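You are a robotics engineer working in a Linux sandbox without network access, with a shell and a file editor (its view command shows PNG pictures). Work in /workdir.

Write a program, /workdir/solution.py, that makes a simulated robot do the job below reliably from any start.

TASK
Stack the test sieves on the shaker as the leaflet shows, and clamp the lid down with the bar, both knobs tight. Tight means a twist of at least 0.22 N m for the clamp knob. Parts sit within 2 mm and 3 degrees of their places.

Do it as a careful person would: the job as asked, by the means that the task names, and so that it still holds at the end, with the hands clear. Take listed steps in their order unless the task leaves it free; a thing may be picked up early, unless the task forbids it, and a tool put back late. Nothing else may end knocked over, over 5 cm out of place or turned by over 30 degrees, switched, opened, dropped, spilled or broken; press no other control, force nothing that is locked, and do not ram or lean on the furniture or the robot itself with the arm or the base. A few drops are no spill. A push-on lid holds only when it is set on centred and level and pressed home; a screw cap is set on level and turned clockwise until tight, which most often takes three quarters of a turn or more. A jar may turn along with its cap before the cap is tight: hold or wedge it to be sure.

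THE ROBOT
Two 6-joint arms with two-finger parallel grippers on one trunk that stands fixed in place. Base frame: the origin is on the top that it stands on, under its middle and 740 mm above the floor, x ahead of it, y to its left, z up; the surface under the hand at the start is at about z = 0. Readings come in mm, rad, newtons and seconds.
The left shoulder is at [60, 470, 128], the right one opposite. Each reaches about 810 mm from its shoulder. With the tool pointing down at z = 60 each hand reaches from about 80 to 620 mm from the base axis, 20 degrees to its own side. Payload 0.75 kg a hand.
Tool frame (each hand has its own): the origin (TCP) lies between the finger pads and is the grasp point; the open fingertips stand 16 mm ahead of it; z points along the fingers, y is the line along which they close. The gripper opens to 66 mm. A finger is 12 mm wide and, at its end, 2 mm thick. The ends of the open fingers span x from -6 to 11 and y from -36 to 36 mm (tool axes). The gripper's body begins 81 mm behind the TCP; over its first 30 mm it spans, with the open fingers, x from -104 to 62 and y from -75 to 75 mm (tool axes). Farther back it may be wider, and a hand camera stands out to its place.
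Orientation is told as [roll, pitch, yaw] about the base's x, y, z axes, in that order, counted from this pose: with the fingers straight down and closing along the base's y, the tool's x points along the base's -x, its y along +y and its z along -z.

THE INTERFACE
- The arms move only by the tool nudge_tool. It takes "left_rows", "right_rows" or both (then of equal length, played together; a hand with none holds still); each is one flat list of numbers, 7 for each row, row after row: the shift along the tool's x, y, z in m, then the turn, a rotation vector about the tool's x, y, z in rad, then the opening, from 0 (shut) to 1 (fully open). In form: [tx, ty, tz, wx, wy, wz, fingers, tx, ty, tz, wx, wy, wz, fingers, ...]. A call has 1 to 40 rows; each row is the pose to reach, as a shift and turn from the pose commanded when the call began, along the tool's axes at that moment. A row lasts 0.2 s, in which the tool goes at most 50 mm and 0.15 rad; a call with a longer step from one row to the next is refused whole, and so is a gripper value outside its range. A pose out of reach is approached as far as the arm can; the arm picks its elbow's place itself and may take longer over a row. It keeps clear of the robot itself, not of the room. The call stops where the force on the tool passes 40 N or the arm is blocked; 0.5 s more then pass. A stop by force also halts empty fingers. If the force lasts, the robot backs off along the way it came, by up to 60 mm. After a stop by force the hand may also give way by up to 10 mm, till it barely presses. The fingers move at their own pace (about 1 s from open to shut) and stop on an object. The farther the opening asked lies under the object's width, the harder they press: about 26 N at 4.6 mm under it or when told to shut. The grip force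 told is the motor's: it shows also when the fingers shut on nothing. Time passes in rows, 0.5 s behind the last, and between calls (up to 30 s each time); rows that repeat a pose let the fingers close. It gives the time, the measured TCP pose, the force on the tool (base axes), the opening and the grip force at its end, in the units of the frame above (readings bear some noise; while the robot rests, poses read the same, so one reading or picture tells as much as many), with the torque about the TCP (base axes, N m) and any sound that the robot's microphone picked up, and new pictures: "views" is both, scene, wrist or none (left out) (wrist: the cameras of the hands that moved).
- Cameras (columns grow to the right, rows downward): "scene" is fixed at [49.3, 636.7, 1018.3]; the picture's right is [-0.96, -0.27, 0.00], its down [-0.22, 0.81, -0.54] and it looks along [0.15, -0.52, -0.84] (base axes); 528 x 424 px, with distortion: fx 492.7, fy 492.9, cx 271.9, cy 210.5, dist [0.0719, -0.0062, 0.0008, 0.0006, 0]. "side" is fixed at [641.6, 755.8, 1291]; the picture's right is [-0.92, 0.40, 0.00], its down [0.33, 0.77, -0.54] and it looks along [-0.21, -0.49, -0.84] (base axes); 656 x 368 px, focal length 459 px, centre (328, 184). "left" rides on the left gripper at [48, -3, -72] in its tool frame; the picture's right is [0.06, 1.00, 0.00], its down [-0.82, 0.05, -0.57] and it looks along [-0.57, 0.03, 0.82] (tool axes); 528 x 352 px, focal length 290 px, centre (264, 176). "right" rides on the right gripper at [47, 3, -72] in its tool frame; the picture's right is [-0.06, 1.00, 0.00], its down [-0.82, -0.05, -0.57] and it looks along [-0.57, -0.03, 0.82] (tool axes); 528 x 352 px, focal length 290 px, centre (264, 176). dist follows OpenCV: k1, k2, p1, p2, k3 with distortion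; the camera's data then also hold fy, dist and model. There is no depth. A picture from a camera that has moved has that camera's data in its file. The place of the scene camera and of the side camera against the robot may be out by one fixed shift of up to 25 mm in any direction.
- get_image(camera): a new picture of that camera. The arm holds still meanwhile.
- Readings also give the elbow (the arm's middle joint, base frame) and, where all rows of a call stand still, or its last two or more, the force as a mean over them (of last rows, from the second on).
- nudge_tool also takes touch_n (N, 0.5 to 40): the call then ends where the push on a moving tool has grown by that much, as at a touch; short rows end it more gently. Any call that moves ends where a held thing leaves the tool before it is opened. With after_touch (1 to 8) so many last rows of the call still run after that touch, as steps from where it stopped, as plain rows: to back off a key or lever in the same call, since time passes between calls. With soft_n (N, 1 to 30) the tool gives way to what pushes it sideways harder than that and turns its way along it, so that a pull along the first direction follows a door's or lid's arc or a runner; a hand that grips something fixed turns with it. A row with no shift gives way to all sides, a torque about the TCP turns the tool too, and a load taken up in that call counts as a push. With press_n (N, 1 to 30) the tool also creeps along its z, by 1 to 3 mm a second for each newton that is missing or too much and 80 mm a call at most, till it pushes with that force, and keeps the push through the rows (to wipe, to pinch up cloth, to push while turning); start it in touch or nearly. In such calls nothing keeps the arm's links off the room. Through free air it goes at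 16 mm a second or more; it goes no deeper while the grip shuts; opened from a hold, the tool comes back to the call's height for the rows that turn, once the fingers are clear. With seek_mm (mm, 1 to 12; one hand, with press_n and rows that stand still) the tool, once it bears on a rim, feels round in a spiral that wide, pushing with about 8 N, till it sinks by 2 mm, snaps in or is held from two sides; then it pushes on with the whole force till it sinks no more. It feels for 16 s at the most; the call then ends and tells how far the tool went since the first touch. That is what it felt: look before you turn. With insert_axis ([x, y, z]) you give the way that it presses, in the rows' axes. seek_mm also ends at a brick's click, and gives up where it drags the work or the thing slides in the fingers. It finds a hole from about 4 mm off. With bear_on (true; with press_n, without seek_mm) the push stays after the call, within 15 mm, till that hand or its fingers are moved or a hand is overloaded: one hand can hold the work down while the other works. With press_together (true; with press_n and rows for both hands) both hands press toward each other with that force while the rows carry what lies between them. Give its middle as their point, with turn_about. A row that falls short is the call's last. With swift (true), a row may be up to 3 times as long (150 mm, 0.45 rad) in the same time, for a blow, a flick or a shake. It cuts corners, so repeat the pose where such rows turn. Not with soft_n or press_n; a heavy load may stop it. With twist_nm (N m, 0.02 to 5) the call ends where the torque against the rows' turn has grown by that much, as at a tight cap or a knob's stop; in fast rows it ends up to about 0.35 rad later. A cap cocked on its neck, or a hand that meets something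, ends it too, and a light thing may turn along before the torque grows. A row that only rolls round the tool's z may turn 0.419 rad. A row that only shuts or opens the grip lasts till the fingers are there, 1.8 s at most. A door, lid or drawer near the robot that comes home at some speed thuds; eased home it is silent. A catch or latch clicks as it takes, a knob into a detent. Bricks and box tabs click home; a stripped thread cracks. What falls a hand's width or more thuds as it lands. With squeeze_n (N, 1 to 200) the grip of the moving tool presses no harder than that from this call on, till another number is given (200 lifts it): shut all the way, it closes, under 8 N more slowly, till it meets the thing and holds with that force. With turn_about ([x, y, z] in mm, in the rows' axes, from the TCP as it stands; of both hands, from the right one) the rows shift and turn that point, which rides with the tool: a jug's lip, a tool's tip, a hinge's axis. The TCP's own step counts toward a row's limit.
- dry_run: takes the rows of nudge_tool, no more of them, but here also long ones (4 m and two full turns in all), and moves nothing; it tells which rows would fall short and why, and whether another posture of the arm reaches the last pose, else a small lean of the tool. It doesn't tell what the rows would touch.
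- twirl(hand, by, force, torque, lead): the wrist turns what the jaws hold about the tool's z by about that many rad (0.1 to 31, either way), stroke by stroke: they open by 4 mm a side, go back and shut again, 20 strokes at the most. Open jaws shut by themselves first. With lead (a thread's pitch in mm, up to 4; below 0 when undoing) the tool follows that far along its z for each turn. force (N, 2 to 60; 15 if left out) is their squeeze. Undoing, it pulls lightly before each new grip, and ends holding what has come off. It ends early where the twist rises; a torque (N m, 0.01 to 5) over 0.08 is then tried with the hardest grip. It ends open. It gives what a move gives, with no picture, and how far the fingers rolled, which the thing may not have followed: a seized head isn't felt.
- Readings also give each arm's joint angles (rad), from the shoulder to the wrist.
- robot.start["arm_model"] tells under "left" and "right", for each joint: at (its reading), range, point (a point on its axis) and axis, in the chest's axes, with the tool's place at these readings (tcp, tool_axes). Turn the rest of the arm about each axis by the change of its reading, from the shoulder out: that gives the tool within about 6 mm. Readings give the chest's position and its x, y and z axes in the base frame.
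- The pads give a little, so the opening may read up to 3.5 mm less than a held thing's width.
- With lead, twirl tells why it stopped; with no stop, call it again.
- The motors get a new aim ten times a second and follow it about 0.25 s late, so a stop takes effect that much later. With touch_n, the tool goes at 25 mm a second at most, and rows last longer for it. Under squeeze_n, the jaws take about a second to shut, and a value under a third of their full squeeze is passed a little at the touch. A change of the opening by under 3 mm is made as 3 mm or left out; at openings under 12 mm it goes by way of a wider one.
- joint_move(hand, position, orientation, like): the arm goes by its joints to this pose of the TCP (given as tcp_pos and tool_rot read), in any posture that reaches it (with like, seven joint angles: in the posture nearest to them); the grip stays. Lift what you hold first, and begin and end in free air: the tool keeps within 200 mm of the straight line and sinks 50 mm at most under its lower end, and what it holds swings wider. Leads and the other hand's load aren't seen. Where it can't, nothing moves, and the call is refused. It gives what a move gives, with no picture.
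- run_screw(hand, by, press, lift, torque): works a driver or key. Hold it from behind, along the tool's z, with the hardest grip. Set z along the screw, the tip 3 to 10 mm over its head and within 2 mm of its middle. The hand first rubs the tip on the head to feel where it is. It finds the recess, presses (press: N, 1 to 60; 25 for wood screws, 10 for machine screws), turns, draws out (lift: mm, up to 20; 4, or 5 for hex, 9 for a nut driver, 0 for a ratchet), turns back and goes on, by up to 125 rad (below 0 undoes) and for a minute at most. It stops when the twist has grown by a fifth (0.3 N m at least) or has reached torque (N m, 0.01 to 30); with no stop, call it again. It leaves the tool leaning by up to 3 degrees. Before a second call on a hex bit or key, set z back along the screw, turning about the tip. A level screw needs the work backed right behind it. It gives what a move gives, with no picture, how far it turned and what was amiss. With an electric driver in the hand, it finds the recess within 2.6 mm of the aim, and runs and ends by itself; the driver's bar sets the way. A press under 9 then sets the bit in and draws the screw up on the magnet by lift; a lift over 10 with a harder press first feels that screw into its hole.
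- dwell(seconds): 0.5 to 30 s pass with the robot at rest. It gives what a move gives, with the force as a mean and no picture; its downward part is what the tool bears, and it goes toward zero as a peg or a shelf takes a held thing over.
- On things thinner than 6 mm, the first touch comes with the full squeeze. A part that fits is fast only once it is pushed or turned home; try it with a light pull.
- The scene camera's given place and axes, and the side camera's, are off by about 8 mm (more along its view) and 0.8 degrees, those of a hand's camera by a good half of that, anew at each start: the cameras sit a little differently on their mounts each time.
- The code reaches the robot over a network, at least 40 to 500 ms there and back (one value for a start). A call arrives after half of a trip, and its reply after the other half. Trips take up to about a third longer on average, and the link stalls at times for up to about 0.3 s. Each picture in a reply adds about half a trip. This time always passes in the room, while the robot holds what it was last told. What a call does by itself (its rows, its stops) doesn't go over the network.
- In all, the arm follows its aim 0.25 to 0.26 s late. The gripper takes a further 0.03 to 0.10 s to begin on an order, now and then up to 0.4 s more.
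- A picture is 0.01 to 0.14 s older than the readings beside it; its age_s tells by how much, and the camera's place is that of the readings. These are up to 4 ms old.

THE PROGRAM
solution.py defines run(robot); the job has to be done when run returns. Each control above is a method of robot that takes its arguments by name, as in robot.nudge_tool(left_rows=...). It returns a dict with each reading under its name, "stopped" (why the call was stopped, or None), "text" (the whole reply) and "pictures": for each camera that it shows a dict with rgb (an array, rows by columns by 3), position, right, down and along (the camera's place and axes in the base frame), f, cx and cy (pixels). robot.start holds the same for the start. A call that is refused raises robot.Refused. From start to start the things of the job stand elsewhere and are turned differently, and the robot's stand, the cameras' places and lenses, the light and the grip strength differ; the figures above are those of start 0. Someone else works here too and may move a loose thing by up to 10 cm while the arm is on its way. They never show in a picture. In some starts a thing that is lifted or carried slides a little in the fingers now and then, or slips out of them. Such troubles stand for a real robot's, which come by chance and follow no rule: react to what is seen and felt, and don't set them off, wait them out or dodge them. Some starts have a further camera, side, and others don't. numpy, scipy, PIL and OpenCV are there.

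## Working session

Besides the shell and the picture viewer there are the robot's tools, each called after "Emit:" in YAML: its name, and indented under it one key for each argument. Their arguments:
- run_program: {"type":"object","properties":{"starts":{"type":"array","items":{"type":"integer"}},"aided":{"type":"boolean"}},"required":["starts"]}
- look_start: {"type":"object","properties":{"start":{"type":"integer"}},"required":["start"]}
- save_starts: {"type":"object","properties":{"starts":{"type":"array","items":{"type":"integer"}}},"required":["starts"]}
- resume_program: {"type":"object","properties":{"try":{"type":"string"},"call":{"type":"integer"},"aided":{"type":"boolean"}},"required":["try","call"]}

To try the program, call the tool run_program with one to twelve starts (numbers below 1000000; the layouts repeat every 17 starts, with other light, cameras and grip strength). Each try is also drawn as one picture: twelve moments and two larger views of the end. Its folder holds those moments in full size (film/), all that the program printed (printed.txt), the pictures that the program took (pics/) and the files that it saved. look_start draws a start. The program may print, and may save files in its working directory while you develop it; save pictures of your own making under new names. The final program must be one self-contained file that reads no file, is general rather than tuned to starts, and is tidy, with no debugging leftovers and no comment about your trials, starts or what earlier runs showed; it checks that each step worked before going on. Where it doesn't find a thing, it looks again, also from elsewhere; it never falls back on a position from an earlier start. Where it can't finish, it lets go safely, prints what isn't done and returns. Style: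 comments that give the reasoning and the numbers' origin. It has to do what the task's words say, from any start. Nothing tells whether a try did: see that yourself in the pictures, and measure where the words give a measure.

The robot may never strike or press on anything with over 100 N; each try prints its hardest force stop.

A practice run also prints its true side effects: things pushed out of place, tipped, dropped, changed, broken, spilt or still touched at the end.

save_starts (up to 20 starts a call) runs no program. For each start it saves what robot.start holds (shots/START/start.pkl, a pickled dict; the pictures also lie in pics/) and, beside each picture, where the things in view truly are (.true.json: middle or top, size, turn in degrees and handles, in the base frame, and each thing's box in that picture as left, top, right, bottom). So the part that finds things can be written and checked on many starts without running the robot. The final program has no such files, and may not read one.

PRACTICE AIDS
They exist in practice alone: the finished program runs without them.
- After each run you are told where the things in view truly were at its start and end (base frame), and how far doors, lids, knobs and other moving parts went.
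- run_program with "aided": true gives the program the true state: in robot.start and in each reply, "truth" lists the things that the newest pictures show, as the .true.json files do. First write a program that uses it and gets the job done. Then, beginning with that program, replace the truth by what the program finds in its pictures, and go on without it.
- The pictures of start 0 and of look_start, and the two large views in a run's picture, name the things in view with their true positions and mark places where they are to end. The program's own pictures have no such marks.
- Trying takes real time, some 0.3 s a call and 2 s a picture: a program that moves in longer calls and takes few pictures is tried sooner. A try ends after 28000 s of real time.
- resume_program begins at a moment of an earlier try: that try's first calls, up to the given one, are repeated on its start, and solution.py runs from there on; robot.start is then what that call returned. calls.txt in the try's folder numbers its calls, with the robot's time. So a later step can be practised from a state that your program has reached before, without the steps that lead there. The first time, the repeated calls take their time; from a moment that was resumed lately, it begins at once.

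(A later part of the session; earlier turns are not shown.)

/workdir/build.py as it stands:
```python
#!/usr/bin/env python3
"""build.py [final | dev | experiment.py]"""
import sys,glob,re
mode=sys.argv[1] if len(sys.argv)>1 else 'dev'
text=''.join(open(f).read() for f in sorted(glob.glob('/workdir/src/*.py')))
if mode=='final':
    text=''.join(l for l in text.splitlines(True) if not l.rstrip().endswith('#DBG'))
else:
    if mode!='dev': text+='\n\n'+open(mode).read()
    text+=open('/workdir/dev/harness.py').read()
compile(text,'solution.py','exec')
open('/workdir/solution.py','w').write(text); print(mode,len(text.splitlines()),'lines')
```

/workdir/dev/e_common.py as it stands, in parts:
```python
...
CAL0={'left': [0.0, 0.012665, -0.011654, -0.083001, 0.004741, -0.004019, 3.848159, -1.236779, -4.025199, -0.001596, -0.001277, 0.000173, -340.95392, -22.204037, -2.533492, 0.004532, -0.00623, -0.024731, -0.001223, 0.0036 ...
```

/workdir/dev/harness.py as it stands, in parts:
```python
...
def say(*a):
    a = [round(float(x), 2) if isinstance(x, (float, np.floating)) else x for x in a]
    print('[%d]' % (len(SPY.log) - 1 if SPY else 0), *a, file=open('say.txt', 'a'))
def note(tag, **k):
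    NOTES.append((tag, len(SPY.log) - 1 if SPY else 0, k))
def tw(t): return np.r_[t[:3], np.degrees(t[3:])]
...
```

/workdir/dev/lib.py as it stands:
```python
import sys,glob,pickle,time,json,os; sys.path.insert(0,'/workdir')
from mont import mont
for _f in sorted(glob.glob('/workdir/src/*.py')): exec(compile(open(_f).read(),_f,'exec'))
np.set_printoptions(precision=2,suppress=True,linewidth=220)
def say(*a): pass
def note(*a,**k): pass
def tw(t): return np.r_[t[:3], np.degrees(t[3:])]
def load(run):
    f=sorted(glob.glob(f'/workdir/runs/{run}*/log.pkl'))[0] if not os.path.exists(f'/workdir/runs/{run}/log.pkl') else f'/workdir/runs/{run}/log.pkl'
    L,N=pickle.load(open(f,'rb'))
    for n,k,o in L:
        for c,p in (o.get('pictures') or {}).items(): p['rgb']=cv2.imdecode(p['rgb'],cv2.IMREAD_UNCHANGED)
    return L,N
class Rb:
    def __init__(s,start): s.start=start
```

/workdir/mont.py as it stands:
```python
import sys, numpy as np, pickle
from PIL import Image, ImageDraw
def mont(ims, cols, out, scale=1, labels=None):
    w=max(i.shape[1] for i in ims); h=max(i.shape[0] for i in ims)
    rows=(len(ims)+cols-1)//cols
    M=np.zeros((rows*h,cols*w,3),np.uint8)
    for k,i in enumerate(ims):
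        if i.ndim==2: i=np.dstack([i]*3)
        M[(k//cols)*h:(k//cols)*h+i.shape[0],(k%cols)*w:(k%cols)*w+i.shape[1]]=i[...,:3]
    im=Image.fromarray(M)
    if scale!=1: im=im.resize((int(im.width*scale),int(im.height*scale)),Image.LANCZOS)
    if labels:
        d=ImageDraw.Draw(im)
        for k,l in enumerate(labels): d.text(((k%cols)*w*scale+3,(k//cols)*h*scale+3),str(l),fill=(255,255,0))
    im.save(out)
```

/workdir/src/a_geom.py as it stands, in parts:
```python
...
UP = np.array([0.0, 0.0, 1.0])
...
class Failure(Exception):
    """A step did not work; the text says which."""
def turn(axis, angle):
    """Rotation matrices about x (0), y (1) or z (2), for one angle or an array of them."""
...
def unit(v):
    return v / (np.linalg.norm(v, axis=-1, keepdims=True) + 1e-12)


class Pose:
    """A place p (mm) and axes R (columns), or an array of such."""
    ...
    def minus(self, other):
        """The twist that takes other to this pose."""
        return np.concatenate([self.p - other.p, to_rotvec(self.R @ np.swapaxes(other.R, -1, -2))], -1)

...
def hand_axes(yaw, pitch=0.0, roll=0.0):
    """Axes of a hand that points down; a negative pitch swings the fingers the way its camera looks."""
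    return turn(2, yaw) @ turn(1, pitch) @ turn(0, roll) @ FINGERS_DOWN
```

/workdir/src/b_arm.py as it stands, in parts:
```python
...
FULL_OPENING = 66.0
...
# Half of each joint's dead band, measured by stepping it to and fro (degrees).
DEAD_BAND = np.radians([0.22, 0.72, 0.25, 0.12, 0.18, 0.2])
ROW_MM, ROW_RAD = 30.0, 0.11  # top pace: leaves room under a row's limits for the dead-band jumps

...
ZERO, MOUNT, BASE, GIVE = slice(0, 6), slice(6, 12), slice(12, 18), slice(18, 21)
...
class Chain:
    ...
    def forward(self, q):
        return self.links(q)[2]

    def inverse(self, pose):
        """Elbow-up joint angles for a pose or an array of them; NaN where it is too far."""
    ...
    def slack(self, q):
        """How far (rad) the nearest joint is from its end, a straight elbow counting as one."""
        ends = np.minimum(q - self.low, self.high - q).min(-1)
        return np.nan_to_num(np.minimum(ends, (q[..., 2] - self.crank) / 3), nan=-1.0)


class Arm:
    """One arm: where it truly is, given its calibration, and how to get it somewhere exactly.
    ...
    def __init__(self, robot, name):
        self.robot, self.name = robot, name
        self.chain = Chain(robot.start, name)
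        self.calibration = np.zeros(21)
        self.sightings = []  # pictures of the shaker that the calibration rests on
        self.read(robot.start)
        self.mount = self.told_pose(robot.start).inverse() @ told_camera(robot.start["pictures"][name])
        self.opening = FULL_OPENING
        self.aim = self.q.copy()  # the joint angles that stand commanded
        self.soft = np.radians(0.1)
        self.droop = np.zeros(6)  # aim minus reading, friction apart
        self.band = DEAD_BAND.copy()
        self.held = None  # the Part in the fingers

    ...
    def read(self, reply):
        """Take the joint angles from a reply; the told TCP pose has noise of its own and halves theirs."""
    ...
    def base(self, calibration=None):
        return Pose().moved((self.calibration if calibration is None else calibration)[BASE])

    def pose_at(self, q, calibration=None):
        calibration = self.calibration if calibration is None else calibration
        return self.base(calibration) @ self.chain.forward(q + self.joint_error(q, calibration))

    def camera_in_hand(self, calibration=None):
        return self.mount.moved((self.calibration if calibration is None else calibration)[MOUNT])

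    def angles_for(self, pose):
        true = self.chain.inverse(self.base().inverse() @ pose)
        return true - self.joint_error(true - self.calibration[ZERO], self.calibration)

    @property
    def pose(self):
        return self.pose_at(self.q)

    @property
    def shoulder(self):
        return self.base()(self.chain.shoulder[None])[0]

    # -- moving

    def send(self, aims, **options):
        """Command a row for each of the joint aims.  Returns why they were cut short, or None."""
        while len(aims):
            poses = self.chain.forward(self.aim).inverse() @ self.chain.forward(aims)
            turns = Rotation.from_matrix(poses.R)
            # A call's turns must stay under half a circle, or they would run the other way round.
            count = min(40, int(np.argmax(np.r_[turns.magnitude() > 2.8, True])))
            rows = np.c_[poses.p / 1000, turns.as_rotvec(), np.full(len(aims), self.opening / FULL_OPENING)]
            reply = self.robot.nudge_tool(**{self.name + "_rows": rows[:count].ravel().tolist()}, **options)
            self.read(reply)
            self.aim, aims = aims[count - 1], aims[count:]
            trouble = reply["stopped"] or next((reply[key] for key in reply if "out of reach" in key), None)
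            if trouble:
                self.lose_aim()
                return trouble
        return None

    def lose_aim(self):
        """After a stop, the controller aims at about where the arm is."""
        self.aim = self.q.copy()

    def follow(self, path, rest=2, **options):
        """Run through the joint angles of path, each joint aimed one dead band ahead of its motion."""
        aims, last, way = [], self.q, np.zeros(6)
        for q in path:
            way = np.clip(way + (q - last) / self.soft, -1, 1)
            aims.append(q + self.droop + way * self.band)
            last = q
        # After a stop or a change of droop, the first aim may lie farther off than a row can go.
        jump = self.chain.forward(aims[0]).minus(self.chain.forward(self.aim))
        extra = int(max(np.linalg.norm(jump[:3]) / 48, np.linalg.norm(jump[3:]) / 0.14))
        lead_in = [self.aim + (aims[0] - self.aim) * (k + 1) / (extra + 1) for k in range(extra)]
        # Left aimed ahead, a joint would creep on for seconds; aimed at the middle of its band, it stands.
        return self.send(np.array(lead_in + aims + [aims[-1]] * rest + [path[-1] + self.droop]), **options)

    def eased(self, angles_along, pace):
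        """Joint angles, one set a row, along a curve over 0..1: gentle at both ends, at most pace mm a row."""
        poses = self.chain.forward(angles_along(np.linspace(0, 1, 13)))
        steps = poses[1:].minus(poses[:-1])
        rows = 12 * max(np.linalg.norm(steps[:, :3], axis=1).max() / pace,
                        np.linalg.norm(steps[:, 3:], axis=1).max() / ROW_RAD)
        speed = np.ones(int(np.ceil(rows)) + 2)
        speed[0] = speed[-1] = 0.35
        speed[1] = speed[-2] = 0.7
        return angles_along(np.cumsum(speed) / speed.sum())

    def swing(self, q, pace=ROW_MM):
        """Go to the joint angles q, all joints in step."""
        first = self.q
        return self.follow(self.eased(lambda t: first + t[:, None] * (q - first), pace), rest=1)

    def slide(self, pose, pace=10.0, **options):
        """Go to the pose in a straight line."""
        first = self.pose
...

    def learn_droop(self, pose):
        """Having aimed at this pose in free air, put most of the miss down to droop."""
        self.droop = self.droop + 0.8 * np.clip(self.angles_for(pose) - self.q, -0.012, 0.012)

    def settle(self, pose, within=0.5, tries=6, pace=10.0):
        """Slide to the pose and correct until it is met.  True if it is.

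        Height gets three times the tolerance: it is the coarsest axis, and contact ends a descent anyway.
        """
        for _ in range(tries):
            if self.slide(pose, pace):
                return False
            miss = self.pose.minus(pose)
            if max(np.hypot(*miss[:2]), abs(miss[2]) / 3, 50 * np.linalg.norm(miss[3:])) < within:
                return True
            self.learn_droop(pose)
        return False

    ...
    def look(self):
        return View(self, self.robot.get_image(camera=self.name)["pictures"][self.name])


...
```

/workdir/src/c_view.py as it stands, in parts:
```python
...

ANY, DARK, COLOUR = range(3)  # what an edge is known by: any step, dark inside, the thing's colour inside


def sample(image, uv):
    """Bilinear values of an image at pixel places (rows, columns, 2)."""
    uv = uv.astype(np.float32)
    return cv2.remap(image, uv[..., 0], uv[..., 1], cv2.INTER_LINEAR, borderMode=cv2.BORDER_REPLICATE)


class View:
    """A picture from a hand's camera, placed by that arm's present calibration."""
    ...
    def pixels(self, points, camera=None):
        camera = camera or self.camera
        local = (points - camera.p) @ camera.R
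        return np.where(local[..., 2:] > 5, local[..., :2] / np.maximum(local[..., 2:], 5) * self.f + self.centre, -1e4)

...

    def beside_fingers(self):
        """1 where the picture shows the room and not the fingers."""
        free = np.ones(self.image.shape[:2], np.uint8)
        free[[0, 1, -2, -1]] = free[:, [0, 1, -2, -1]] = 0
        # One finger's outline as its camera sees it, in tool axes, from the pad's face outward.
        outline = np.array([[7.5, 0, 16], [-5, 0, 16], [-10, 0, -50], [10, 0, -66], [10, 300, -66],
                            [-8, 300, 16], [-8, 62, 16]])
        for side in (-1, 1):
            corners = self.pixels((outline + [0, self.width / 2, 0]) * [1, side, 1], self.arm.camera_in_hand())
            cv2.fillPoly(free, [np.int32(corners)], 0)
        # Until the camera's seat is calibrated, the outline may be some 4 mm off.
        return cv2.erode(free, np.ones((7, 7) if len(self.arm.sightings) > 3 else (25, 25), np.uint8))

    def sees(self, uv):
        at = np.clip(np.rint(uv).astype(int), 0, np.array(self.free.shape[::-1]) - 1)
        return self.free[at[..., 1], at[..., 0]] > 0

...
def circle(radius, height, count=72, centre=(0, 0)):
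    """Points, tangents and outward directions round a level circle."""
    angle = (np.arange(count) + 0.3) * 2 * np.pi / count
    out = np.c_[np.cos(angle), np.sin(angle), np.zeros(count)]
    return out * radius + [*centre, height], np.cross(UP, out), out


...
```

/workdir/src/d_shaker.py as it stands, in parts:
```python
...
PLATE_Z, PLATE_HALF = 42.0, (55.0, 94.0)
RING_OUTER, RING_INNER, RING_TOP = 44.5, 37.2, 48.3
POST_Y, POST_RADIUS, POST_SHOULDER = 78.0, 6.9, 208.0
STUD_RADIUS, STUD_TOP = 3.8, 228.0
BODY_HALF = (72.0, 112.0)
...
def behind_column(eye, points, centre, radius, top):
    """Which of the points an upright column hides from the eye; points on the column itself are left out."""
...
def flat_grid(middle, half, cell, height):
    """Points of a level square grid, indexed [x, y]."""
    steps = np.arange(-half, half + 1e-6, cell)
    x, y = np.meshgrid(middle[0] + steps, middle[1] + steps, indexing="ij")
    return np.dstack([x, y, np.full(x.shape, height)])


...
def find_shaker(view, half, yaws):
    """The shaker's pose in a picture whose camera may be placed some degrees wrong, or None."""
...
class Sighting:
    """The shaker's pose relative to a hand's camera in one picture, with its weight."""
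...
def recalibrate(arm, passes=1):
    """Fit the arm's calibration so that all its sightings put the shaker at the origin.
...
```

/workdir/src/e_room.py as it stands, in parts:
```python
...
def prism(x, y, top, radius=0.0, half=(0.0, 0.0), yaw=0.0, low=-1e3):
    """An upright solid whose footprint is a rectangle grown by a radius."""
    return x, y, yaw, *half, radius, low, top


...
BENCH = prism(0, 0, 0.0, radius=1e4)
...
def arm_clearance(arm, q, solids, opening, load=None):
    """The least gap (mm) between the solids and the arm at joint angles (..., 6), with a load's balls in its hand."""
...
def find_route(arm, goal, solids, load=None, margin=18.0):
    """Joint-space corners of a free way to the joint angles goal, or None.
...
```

```bash
cd /workdir && python3 - <<'EOF'
s=open('src/b_arm.py').read()
a=s.index('    # -- moving'); b=s.index('    def eased')
s=s[:a]+'''    # -- moving

    def send(self, aims, **options):
        """Command the joint aims one after the other.  Returns why they were cut short, or None."""
        aims = np.vstack([self.aim, aims])
        poses = self.chain.forward(aims)
        steps = poses[1:].minus(poses[:-1])
        # A row may go 50 mm and 0.15 rad: split what is longer.
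        pieces = 1 + np.maximum(np.linalg.norm(steps[:, :3], axis=1) / 42, np.linalg.norm(steps[:, 3:], axis=1) / 0.135)
        aims = np.vstack([np.linspace(a, b, int(n) + 1)[1:] for a, b, n in zip(aims, aims[1:], pieces)])
        while len(aims):
            poses = self.chain.forward(self.aim).inverse() @ self.chain.forward(aims)
            turns = Rotation.from_matrix(poses.R)
            # A call's turns must stay under half a circle, or they would run the other way round.
            count = min(40, int(np.argmax(np.r_[turns.magnitude() > 2.8, True])))
            rows = np.c_[poses.p / 1000, turns.as_rotvec(), np.full(len(aims), self.opening / FULL_OPENING)]
            reply = self.robot.nudge_tool(**{self.name + "_rows": rows[:count].ravel().tolist()}, **options)
            self.read(reply)
            self.aim, aims = aims[count - 1], aims[count:]
            trouble = reply["stopped"] or next((reply[key] for key in reply if "out of reach" in key), None)
            if trouble:
                self.lose_aim()
                return trouble
        return None

    def lose_aim(self):
        """After a stop, the controller aims at about where the arm is."""
        self.aim, self.droop = self.q.copy(), DROOP.copy()

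    def follow(self, path, rest=2, learn=True, **options):
        """Run through the joint angles of path, each joint aimed one dead band ahead of its motion.

        With learn, the way is through free air, so that what is missed at its end is droop or friction.
        """
        aims, last, way = [], self.q, np.zeros(6)
        for q in path:
            way = np.clip(way + (q - last) / np.radians(0.2), -1, 1)
            aims.append(q + self.droop + way * self.band)
            last = q
        # Left aimed ahead, a joint would creep on for seconds; aimed at the middle of its band, it stands.
        trouble = self.send(np.array(aims + [aims[-1]] * rest + [last + self.droop]), **options)
        if learn and not trouble:
            miss = np.clip(last - self.q, -0.02, 0.02)
            self.droop = np.clip(self.droop + 0.4 * miss, DROOP - 0.04, DROOP + 0.04)
            self.band = np.clip(self.band + 0.15 * miss * way * (np.abs(way) == 1), 0.5 * DEAD_BAND, 1.6 * DEAD_BAND)
        return trouble

'''+s[b:]
a=s.index('    def learn_droop'); b=s.index('    def settle')
s=s[:a]+s[b:]
s=s.replace("            self.learn_droop(pose)\n","")
s=s.replace("        self.soft = np.radians(0.1)\n","")
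s=s.replace("self.droop = np.zeros(6)  # aim","self.droop = DROOP.copy()  # aim")
s=s.replace("DEAD_BAND = np.radians([0.22, 0.72, 0.25, 0.12, 0.18, 0.2])\n","DEAD_BAND = np.radians([0.14, 0.9, 0.35, 0.08, 0.12, 0.08])\nDROOP = np.radians([0, -0.6, 0, 0, 0, 0])  # the shoulder hangs this far under its aim\n")
s=s.replace("pace), rest=1)","pace))")
open('src/b_arm.py','w').write(s)
s=open('src/c_view.py').read()
a=s.index('    def beside_fingers'); b=s.index('    def sees')
s=s[:a]+'''    def beside_fingers(self):
        """1 where the picture shows the room and not the fingers."""
        free = np.ones(self.image.shape[:2], np.uint8)
        free[[0, 1, -2, -1]] = free[:, [0, 1, -2, -1]] = 0
        for side in (-1, 1):
            corners = self.pixels((FINGER_HULL + [0, self.width / 2, 0]) * [1, side, 1], self.arm.camera_in_hand())
            cv2.fillConvexPoly(free, cv2.convexHull(np.int32(corners[corners[:, 0] > -1e4])), 0)
        # Until the camera's seat is calibrated, the outline may be some 4 mm off.
        return cv2.erode(free, np.ones((9, 9) if len(self.arm.sightings) > 3 else (25, 25), np.uint8))

'''+s[b:]
s=s.replace('''def sample(image, uv):''','''# Corners of one finger in tool axes, y counted from its pad outward; carved from pictures by the other hand.
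FINGER_HULL = np.array([[x, y, z] for z, ends, thick in ((16, (-3.5, 8), 2), (-25, (-17, 19), 19), (-50, (-29, 30), 26))
                        for x in ends for y in (0, thick)])


def sample(image, uv):''').replace("colour inside\n\n\n# Corners","colour inside\n# Corners")
open('src/c_view.py','w').write(s)
EOF
python3 - <<'EOF'
exec(open('/workdir/dev/lib.py').read())
L,N=load('009'); r=Rb(L[0][2]); exec(open('/workdir/dev/e_common.py').read())
ims=[]
L8,_=load('008')
for name in ('left','right'):
    B=Arm(r,name); B.calibration=np.array(CAL0[name]); B.sightings=[0]*5
    o=[o for n,k,o in L8 if name in o.get('pictures',{})][3]
    v=View(B,o['pictures'][name]); im=o['pictures'][name]['rgb'].copy()
    e=v.free-cv2.erode(v.free,np.ones((3,3),np.uint8)); im[e>0]=(255,0,0); 
    for side in (-1,1):
        for p in v.pixels((FINGER_HULL + [0, 33, 0]) * [1, side, 1], B.camera_in_hand()): cv2.circle(im,tuple(map(int,p)),2,(255,255,0),-1)
    ims.append(im)
mont(ims,2,'/workdir/tmp/a.png',1.5)
EOF
```

```text
(no output)
```

View /workdir/tmp/a.png

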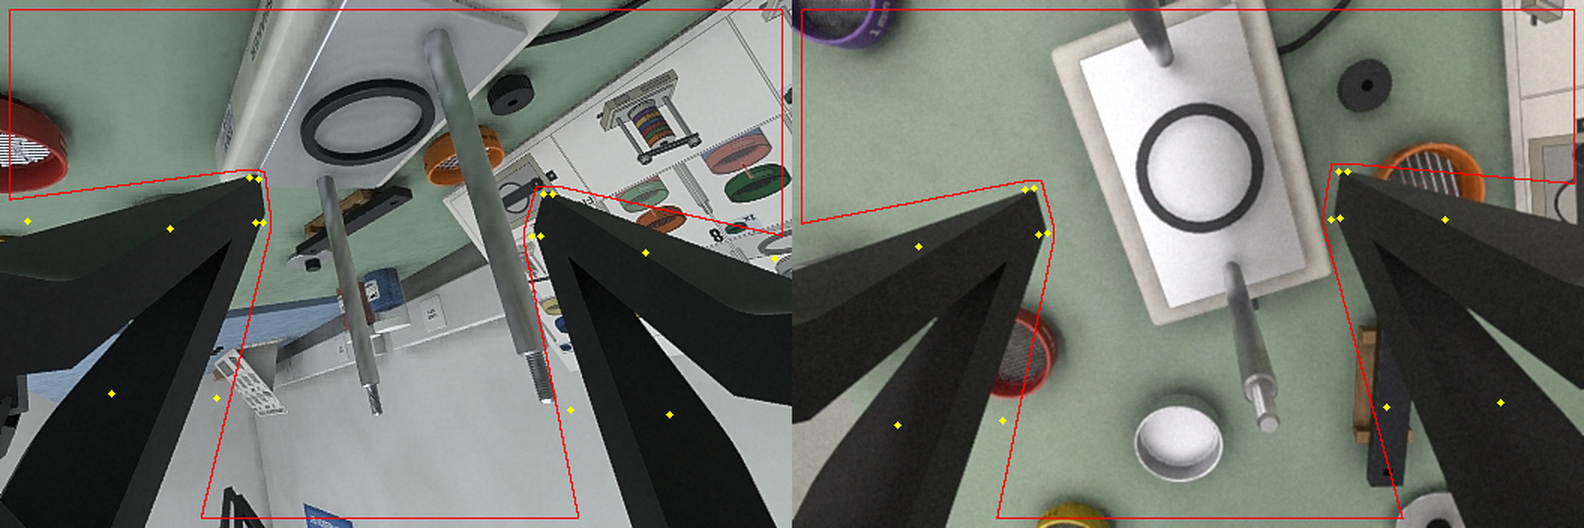

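```bash
cd /workdir && python3 - <<'EOF'
s=open('src/c_view.py').read()
s=s.replace("((16, (-3.5, 8), 2), (-25, (-17, 19), 19), (-50, (-29, 30), 26))\n                        for x in ends for y in (0, thick)])",
"((16, (-3.5, 8), (0, 2)), (-25, (-15, 17), (1.5, 17)),\n                                                    (-50, (-25, 25), (4, 25))) for x in ends for y in thick])")
open('src/c_view.py','w').write(s)
EOF
cat > src/g_cell.py <<'EOF'


# ---------------------------------------------------------------- getting about and finding things

HOME = np.array([0.0, -0.335, 1.585, 0.0, 1.9, 0.0])  # straight ahead of its shoulder, the TCP 326 mm up
SHAKER_SOLIDS = [prism(0, 0, PLATE_Z, half=BODY_HALF), prism(0, 0, RING_TOP, RING_OUTER),
                 prism(0, POST_Y, STUD_TOP, POST_RADIUS), prism(0, -POST_Y, STUD_TOP, POST_RADIUS)]
UNKNOWN_BENCH = prism(0, 0, 268.0, radius=1e4)  # before the survey, the tallest thing, the leaflet, may be anywhere


def combinations(*values):
    return [grid.ravel() for grid in np.meshgrid(*values)]


def poses_facing(arm, target, distances, rolls=(0,)):
    """Hand poses from all round whose camera sees the target just over the fingertips."""
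    yaw, pitch, roll, distance = combinations(np.radians(np.arange(-180, 180, 15)), np.radians(np.arange(-40, 36, 15)),
                                              np.radians(rolls), distances)
    camera = arm.camera_in_hand()
    R = hand_axes(yaw, pitch, roll)
    return Pose(target - np.einsum("nij,nj->ni", R, camera.p + distance[:, None] * (camera.R @ unit(np.array([0, -0.2, 1])))), R)


def at_ease(arm, q):
    """Joint angles that leave room for corrections and keep the wrist away from its singular, straight posture."""
    return (arm.chain.slack(q) > 0.06) & (np.abs(np.nan_to_num(q[..., 3])) < 1.3) & (np.nan_to_num(q[..., 4]) > 0.35)


class Cell:
    """The two arms, and what is known about the bench."""

    def __init__(self, robot):
        self.robot = robot
        self.arms = [Arm(robot, "left"), Arm(robot, "right")]
        self.furniture = [UNKNOWN_BENCH]
        self.parts = []
        self.stack_top = 0.0

    def other(self, arm):
        return self.arms[arm is self.arms[0]]

    def solids(self, arm, but=()):
        """Everything that this arm has to keep clear of."""
        mast, other = arm.base().p, self.other(arm)
        hand = other.pose.p
        solids = [BENCH, prism(*mast[:2], 1e3, 20), prism(*mast[:2], 70, 48), prism(*hand[:2], 1e3, 110, low=hand[2] - 20)]
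        for each in self.arms:
            solids += [prism(*each.shoulder[:2], 22, 105), prism(*each.shoulder[:2], 160, 65)]
        return solids + SHAKER_SOLIDS + self.furniture + [
            solid for part in self.parts if part.pose and part not in but for solid in part.solids()]

    def travel(self, arm, q, pace=ROW_MM):
        """Take the arm to these joint angles round whatever is in the way."""
        way = find_route(arm, q, self.solids(arm))
        if way is None:
            raise Failure("no free way for the %s arm" % arm.name)
        for corner in way:
            trouble = arm.swing(corner, pace)
            if trouble:
                raise Failure("the %s arm was held up: %s" % (arm.name, trouble))

    def park(self, arm):
        if np.abs(arm.q - HOME)[:5].max() > 0.1:
            self.travel(arm, np.r_[HOME[:5], np.clip(arm.q[5], -1.5, 1.5)])

    # -- the shaker, and with it the arms' calibration

    def first_sight(self, arm):
        """Look across the middle of the bench, from one place after another, until the shaker shows."""
        side = arm.chain.sign
        arm.calibration[BASE][:2] = (-330, 0)  # for now, the middle of what both arms reach
        for x, y, yaw, pitch in ((230, -170, 1.0, -0.17), (330, -220, 1.57, -0.1), (180, -260, 0.7, -0.1),
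                                 (200, -100, 0.6, -0.2), (420, -200, 2.1, -0.1), (200, -60, 1.2, -0.3)):
            self.travel(arm, arm.chain.inverse(Pose([x, y * side, 325], hand_axes(yaw * side, pitch))))
            view = arm.look()
            fit = find_shaker(view, 320, np.radians(np.arange(-90, 90, 10)))
            if fit:
                arm.sightings.append(Sighting(view, fit))
                level = Pose(fit.pose.p * [1, 1, 0], turn(2, fit.pose.yaw()))
                arm.calibration[BASE] = (level.inverse() @ arm.base()).minus(Pose())
                recalibrate(arm)
                return
        raise Failure("the %s hand's camera doesn't find the shaker" % arm.name)

    def calibrate(self, arm, count):
        """Sight the shaker count more times, each from the posture most unlike those before."""
        poses = poses_facing(arm, 90 * UP, (190, 240, 290, 340), (-20, 0, 20))
        tried = [sighting.view.q for sighting in arm.sightings]
        wanted = len(tried) + count
        for _ in range(2 * count + 2):
            q = arm.angles_for(poses)
            q = q[at_ease(arm, q)]
            q = q[arm_clearance(arm, q, self.solids(arm), arm.opening) > (20 if UNKNOWN_BENCH in self.furniture else 40)]
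            if len(arm.sightings) >= wanted or not len(q):
                break
            # The wrist's last joint has the widest range and says least about the rest.
            tried.append(q[np.linalg.norm((q[:, None] - tried) * [2, 2, 1.5, 1, 1.5, 0.5], axis=-1).min(1).argmax()])
            self.travel(arm, tried[-1])
            view = arm.look()
            fit = find_shaker(view, 80, (0, -0.1, 0.1))
            say(arm.name, len(q), tried[-1], fit and tw(fit.pose.minus(Pose())))  #DBG
            if fit:
                arm.sightings.append(Sighting(view, fit))
                recalibrate(arm)
        if len(arm.sightings) < wanted - 1:
            raise Failure("too few sightings of the shaker to calibrate the %s arm" % arm.name)
        recalibrate(arm, 3)
        say(arm.name, 'cal', np.degrees(arm.calibration[ZERO]), arm.calibration[6:9], np.degrees(arm.calibration[9:12]), arm.calibration[12:15], np.degrees(arm.calibration[15:]))  #DBG
        note('cal', name=arm.name, c=arm.calibration.copy())  #DBG

    # -- the survey

    def survey_poses(self, arm, spots):
        """High postures for looking down on the bench, and which of the spots (n, 3) each shows well."""
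        waist, out, roll, pitch = combinations(np.arange(-0.5, 1.3, 0.2), (190, 290, 390, 470), np.radians(np.arange(-135, 181, 45)),
                                               np.radians([0, 17, 34]))
        way = arm.chain.sign * waist
        place = arm.chain.shoulder * [1, 1, 0] + np.c_[out * np.cos(way), out * np.sin(way), np.full(len(out), 330)]
        q = arm.chain.inverse(Pose(place, hand_axes(way + roll, pitch)))
        q = q[at_ease(arm, q)]
        q = q[arm_clearance(arm, q, self.solids(arm), FULL_OPENING) > 20]
        view = arm.sightings[-1].view
        # A spot counts only with a sieve's breadth of free picture round it, and seen from above.
        roomy = cv2.erode(view.free, cv2.getStructuringElement(cv2.MORPH_ELLIPSE, (55, 55)))
        shows = []
        for camera in arm.pose_at(q) @ arm.camera_in_hand():
            uv = np.clip(np.rint(view.pixels(spots, camera)).astype(int), 0, np.array(roomy.shape[::-1]) - 1)
            shows.append((roomy[uv[:, 1], uv[:, 0]] > 0) & (unit(camera.p - spots)[:, 2] > 0.75)
                         & ~behind_column(camera.p, spots, (0, 0), 90, max(self.stack_top, 60))
                         & ~behind_column(camera.p, spots, arm.shoulder[:2], 100, 400))
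        return q, np.array(shows)
EOF
cat > dev/e4.py <<'EOF'
def run(robot):
    c = Cell(robot)
    for a in c.arms: a.swing(HOME)
    for a in c.arms:
        c.first_sight(a); c.calibrate(a, 5)
        spots = flat_grid((0, 0), 800, 25, 0).reshape(-1, 3)
        b = a.base().inverse()(spots); d = np.hypot(b[:, 0] - 60, np.abs(b[:, 1]) - 470)
        spots = spots[(d > 150) & (d < 660) & (b[:, 0] > 20) & (b[:, 0] < 620) & (b[:, 1] * a.chain.sign < 60) & (np.abs(b[:, 1]) < 660)]
        q, shows = c.survey_poses(a, spots); w = np.ones(len(spots))
        for k in range(6):
            best = (shows @ w - 2 * np.abs(q - a.q).max(1)).argmax()
            c.travel(a, q[best]); v = a.look(); w[shows[best]] *= 0.1
            say(a.name, len(q), q[best], (w < 1).mean()); note('survey', name=a.name, q=a.q.copy())
        c.park(a)
EOF
./build.py dev/e4.py
```

```text
dev/e4.py 943 lines
```

Emit:
run_program:
  starts: [0,4]
  aided: true

```text
start 0: the program ran to its end; ended at 200 s after 63 calls; force stops 0; side effects: none; picture: runs/011_start0/film.png
truly, at the start (base frame, mm): sieve pan middle [235.0, -206.0, 14.0], turned 29.0 degrees; test sieve middle [119.0, 222.0, 14.0], turned -82.0 degrees; test sieve middle [91.0, -292.0, 14.0], turned -44.0 degrees; test sieve middle [502.0, 436.0, 14.0], turned 64.0 degrees; test sieve middle [120.0, -78.0, 14.0], turned 91.0 degrees; test sieve middle [331.0, 388.0, 14.0], turned 166.0 degrees; test sieve middle [486.0, -55.0, 14.0], turned -175.0 degrees; sieve lid middle [444.0, -384.0, 13.0], turned -140.0 degrees; clamp bar middle [428.0, -215.0, 20.0], turned -105.0 degrees; clamp knob middle [460.0, 38.0, 10.0], turned 22.0 degrees; clamp knob middle [288.0, 201.0, 10.0], turned -38.0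 degrees; bar rest middle [428.0, -215.0, 7.0], turned -105.0 degrees
truly, at the end (base frame, mm): sieve pan middle [235.0, -206.0, 14.0], turned 29.0 degrees; test sieve middle [119.0, 222.0, 14.0], turned -82.0 degrees; test sieve middle [91.0, -292.0, 14.0], turned -44.0 degrees; test sieve middle [502.0, 436.0, 14.0], turned 64.0 degrees; test sieve middle [120.0, -78.0, 14.0], turned 91.0 degrees; test sieve middle [331.0, 388.0, 14.0], turned 166.0 degrees; test sieve middle [486.0, -55.0, 14.0], turned -175.0 degrees; sieve lid middle [444.0, -384.0, 13.0], turned -140.0 degrees; clamp bar middle [428.0, -215.0, 20.0], turned -105.0 degrees; clamp knob middle [460.0, 38.0, 10.0], turned 22.0 degrees; clamp knob middle [288.0, 201.0, 10.0], turned -38.0 degrees; bar rest middle [428.0, -215.0, 7.0], turned -105.0 degrees

start 4: the program ran to its end; ended at 205 s after 65 calls; force stops 0; side effects: none; picture: runs/011_start4/film.png
truly, at the start (base frame, mm): sieve pan middle [337.0, -286.0, 14.0], turned -18.0 degrees; test sieve middle [212.0, -231.0, 14.0], turned -34.0 degrees; test sieve middle [246.0, -419.0, 14.0], turned 56.0 degrees; test sieve middle [412.0, 279.0, 14.0], turned 84.0 degrees; test sieve middle [153.0, 18.0, 14.0], turned 163.0 degrees; test sieve middle [275.0, 331.0, 14.0], turned -90.0 degrees; test sieve middle [401.0, 133.0, 14.0], turned 176.0 degrees; sieve lid middle [360.0, -455.0, 13.0], turned 176.0 degrees; clamp bar middle [563.0, -397.0, 8.0], turned -13.0 degrees; clamp knob middle [547.0, 240.0, 10.0], turned 179.0 degrees; clamp knob middle [476.0, -44.0, 10.0], turned 6.0 degrees; bar rest middle [476.0, -389.0, 7.0], turned -70.0 degrees; sealed pellet jar middle [658.0, -640.0,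 63.0], turned -85.0 degrees
truly, at the end (base frame, mm): sieve pan middle [337.0, -286.0, 14.0], turned -18.0 degrees; test sieve middle [212.0, -231.0, 14.0], turned -34.0 degrees; test sieve middle [246.0, -419.0, 14.0], turned 56.0 degrees; test sieve middle [412.0, 279.0, 14.0], turned 84.0 degrees; test sieve middle [153.0, 18.0, 14.0], turned 163.0 degrees; test sieve middle [275.0, 331.0, 14.0], turned -90.0 degrees; test sieve middle [401.0, 133.0, 14.0], turned 176.0 degrees; sieve lid middle [360.0, -455.0, 13.0], turned 176.0 degrees; clamp bar middle [563.0, -397.0, 8.0], turned -13.0 degrees; clamp knob middle [547.0, 240.0, 10.0], turned 179.0 degrees; clamp knob middle [476.0, -44.0, 10.0], turned 6.0 degrees; bar rest middle [476.0, -389.0, 7.0], turned -70.0 degrees
```

```bash
cd /workdir && cat runs/011_start4/say.txt; python3 - <<'EOF'
exec(open('dev/lib.py').read())
L,N=load('011_start4')
ims=[L[i][2]['pictures'][k['name']]['rgb'] for t,i,k in N if t=='survey']
mont(ims,3,'tmp/a.png')
print(L[N[-1][1]][2].keys()); print(L[N[-1][1]][2]['truth'])
EOF
```

```text
[6] left 27 [0.77 0.59 0.52 0.7  1.79 1.62] [ 4.72 -2.82 -0.67 -0.06 -0.83 -0.55]
[9] left 27 [ 0.96  0.53  0.52  0.08  1.64 -2.5 ] [-5.55  0.87 -0.92  0.2   0.28  0.15]
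[12] left 25 [ 1.23  0.17  1.17 -0.13  1.16  2.91] [ 0.98 -0.    0.15  0.17 -0.36  0.23]
[15] left 25 [ 1.14  0.12  1.25 -0.19  1.15 -2.36] [ 0.36  0.39 -0.65  0.53  0.13 -0.03]
[17] left 25 [ 1.21  0.54  0.49 -0.05  1.99  0.38] [0.33 1.83 1.62 0.23 0.13 0.05]
[17] left cal [-0.    0.67 -0.35 -1.47 -2.78  0.84] [ 1.38  0.52 -7.51] [-0.24  0.19 -0.01] [-342.51   79.19   -0.03] [ 0.12 -0.   -0.12 -0.35 -0.15  0.02]
[19] left 463 [ 0.62  0.02  1.23 -0.23  1.7  -2.29] 0.36
[21] left 463 [ 0.63 -0.43  1.77 -0.58  2.06 -1.25] 0.59
[23] left 463 [ 1.    0.36  0.75 -0.24  1.83 -2.34] 0.76
[26] left 463 [0.1  0.17 1.12 0.49 1.5  2.21] 0.89
[28] left 463 [0.5  0.17 1.12 0.49 1.5  2.21] 0.94
[30] left 463 [-0.5   0.17  1.12  0.49  1.5   2.21] 0.97
[35] right 60 [0.51 0.55 0.59 0.66 1.94 2.25] [-13.83   1.06   1.03  -0.91   0.97   0.55]
[38] right 59 [ 0.65  0.4   0.73  0.21  1.8  -2.68] [-0.21  2.2  -0.43  0.19  0.43  0.12]
[42] right 59 [ 0.6  -0.14  1.57  0.41  1.24  2.77] [ 0.81  1.15 -0.7  -0.33 -0.13 -0.14]
[47] right 59 [ 0.96 -0.33  1.75 -0.16  1.05 -2.56] [-1.48  0.03 -1.41 -0.39  0.3   0.19]
[50] right 59 [ 1.25  0.04  1.25 -0.3   1.42  2.85] [ 1.56 -0.9  -0.15  0.01 -0.2   0.19]
[50] right cal [ 0.   -0.34 -0.06  4.77 -0.44 -0.56] [-1.59  4.08 -0.87] [-0.32  0.45 -0.04] [-317.85   77.13    0.29] [ 0.09  0.13 -1.44 -0.23  0.02  0.15]
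[52] right 463 [ 0.3  -0.17  1.44  0.31  1.91  1.47] 0.38
[55] right 463 [ 1.15 -0.11  1.47 -0.5   1.46 -2.14] 0.63
[58] right 463 [ 0.58 -0.04  1.3   0.21  2.11  0.75] 0.76
[60] right 463 [-0.75 -0.11  1.47  0.5   1.46  2.14] 0.83
[62] right 463 [ 0.45 -0.11  1.47  0.5   1.46  2.14] 0.89
[64] right 463 [ 0.03 -0.61  1.8   0.26  1.8   2.17] 0.94
[65] cpu 3.23 time 205.1
dict_keys(['stopped', 'text', 'taken', 'truth', 'pictures'])
[{'name': 'sieve pan', 'centre': [337.0, -286.0, 14.0], 'size': [81.0, 81.0, 27.0], 'yaw': -18.0, 'tilt': 0, 'foot_top_z': [0.0, 27.0]}, {'name': 'test sieve', 'centre': [212.0, -231.0, 14.0], 'size': [81.0, 81.0, 27.0], 'yaw': -34.0, 'tilt': 0, 'foot_top_z': [0.0, 27.0]}, {'name': 'test sieve', 'centre': [246.0, -419.0, 14.0], 'size': [81.0, 81.0, 27.0], 'yaw': 56.0, 'tilt': 0, 'foot_top_z': [0.0, 27.0]}, {'name': 'test sieve', 'centre': [412.0, 279.0, 14.0], 'size': [81.0, 81.0, 27.0], 'yaw': 84.0, 'tilt': 0, 'foot_top_z': [0.0, 27.0]}, {'name': 'test sieve', 'centre': [153.0, 18.0, 14.0], 'size': [81.0, 81.0, 27.0], 'yaw': 163.0, 'tilt': 0, 'foot_top_z': [0.0, 27.0]}, {'name': 'test sieve', 'centre': [275.0, 331.0, 14.0], 'size': [81.0, 81.0, 27.0], 'yaw': -90.0, 'tilt': 0, 'foot_top_z': [0.0, 27.0]}, {'name': 'test sieve', 'centre': [401.0, 133.0, 14.0], 'size': [81.0, 81.0, 27.0], 'yaw': 176.0, 'tilt': 0, 'foot_top_z': [0.0, 27.0]}, {'name': 'sieve lid', 'centre': [360.0, -455.0, 13.0], 'size': [80.0, 80.0, 26.0], 'yaw': 176.0, 'tilt': 0, 'foot_top_z': [0.0, 26.0]}, {'name': 'clamp bar', 'centre': [563.0, -397.0, 8.0], 'size': [190.0, 30.0, 12.0], 'yaw': -13.0, 'tilt': 2, 'foot_top_z': [0.0, 17.0]}, {'name': 'clamp knob', 'centre': [547.0, 240.0, 10.0], 'size': [36.0, 36.0, 20.0], 'yaw': 179.0, 'tilt': 0, 'foot_top_z': [0.0, 20.0]}, {'name':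 'clamp knob', 'centre': [476.0, -44.0, 10.0], 'size': [36.0, 36.0, 20.0], 'yaw': 6.0, 'tilt': 0, 'foot_top_z': [0.0, 20.0]}, {'name': 'bar rest', 'centre': [476.0, -389.0, 7.0], 'size': [112.0, 50.0, 14.0], 'yaw': -70.0, 'tilt': 0, 'foot_top_z': [0.0, 14.0]}]
```

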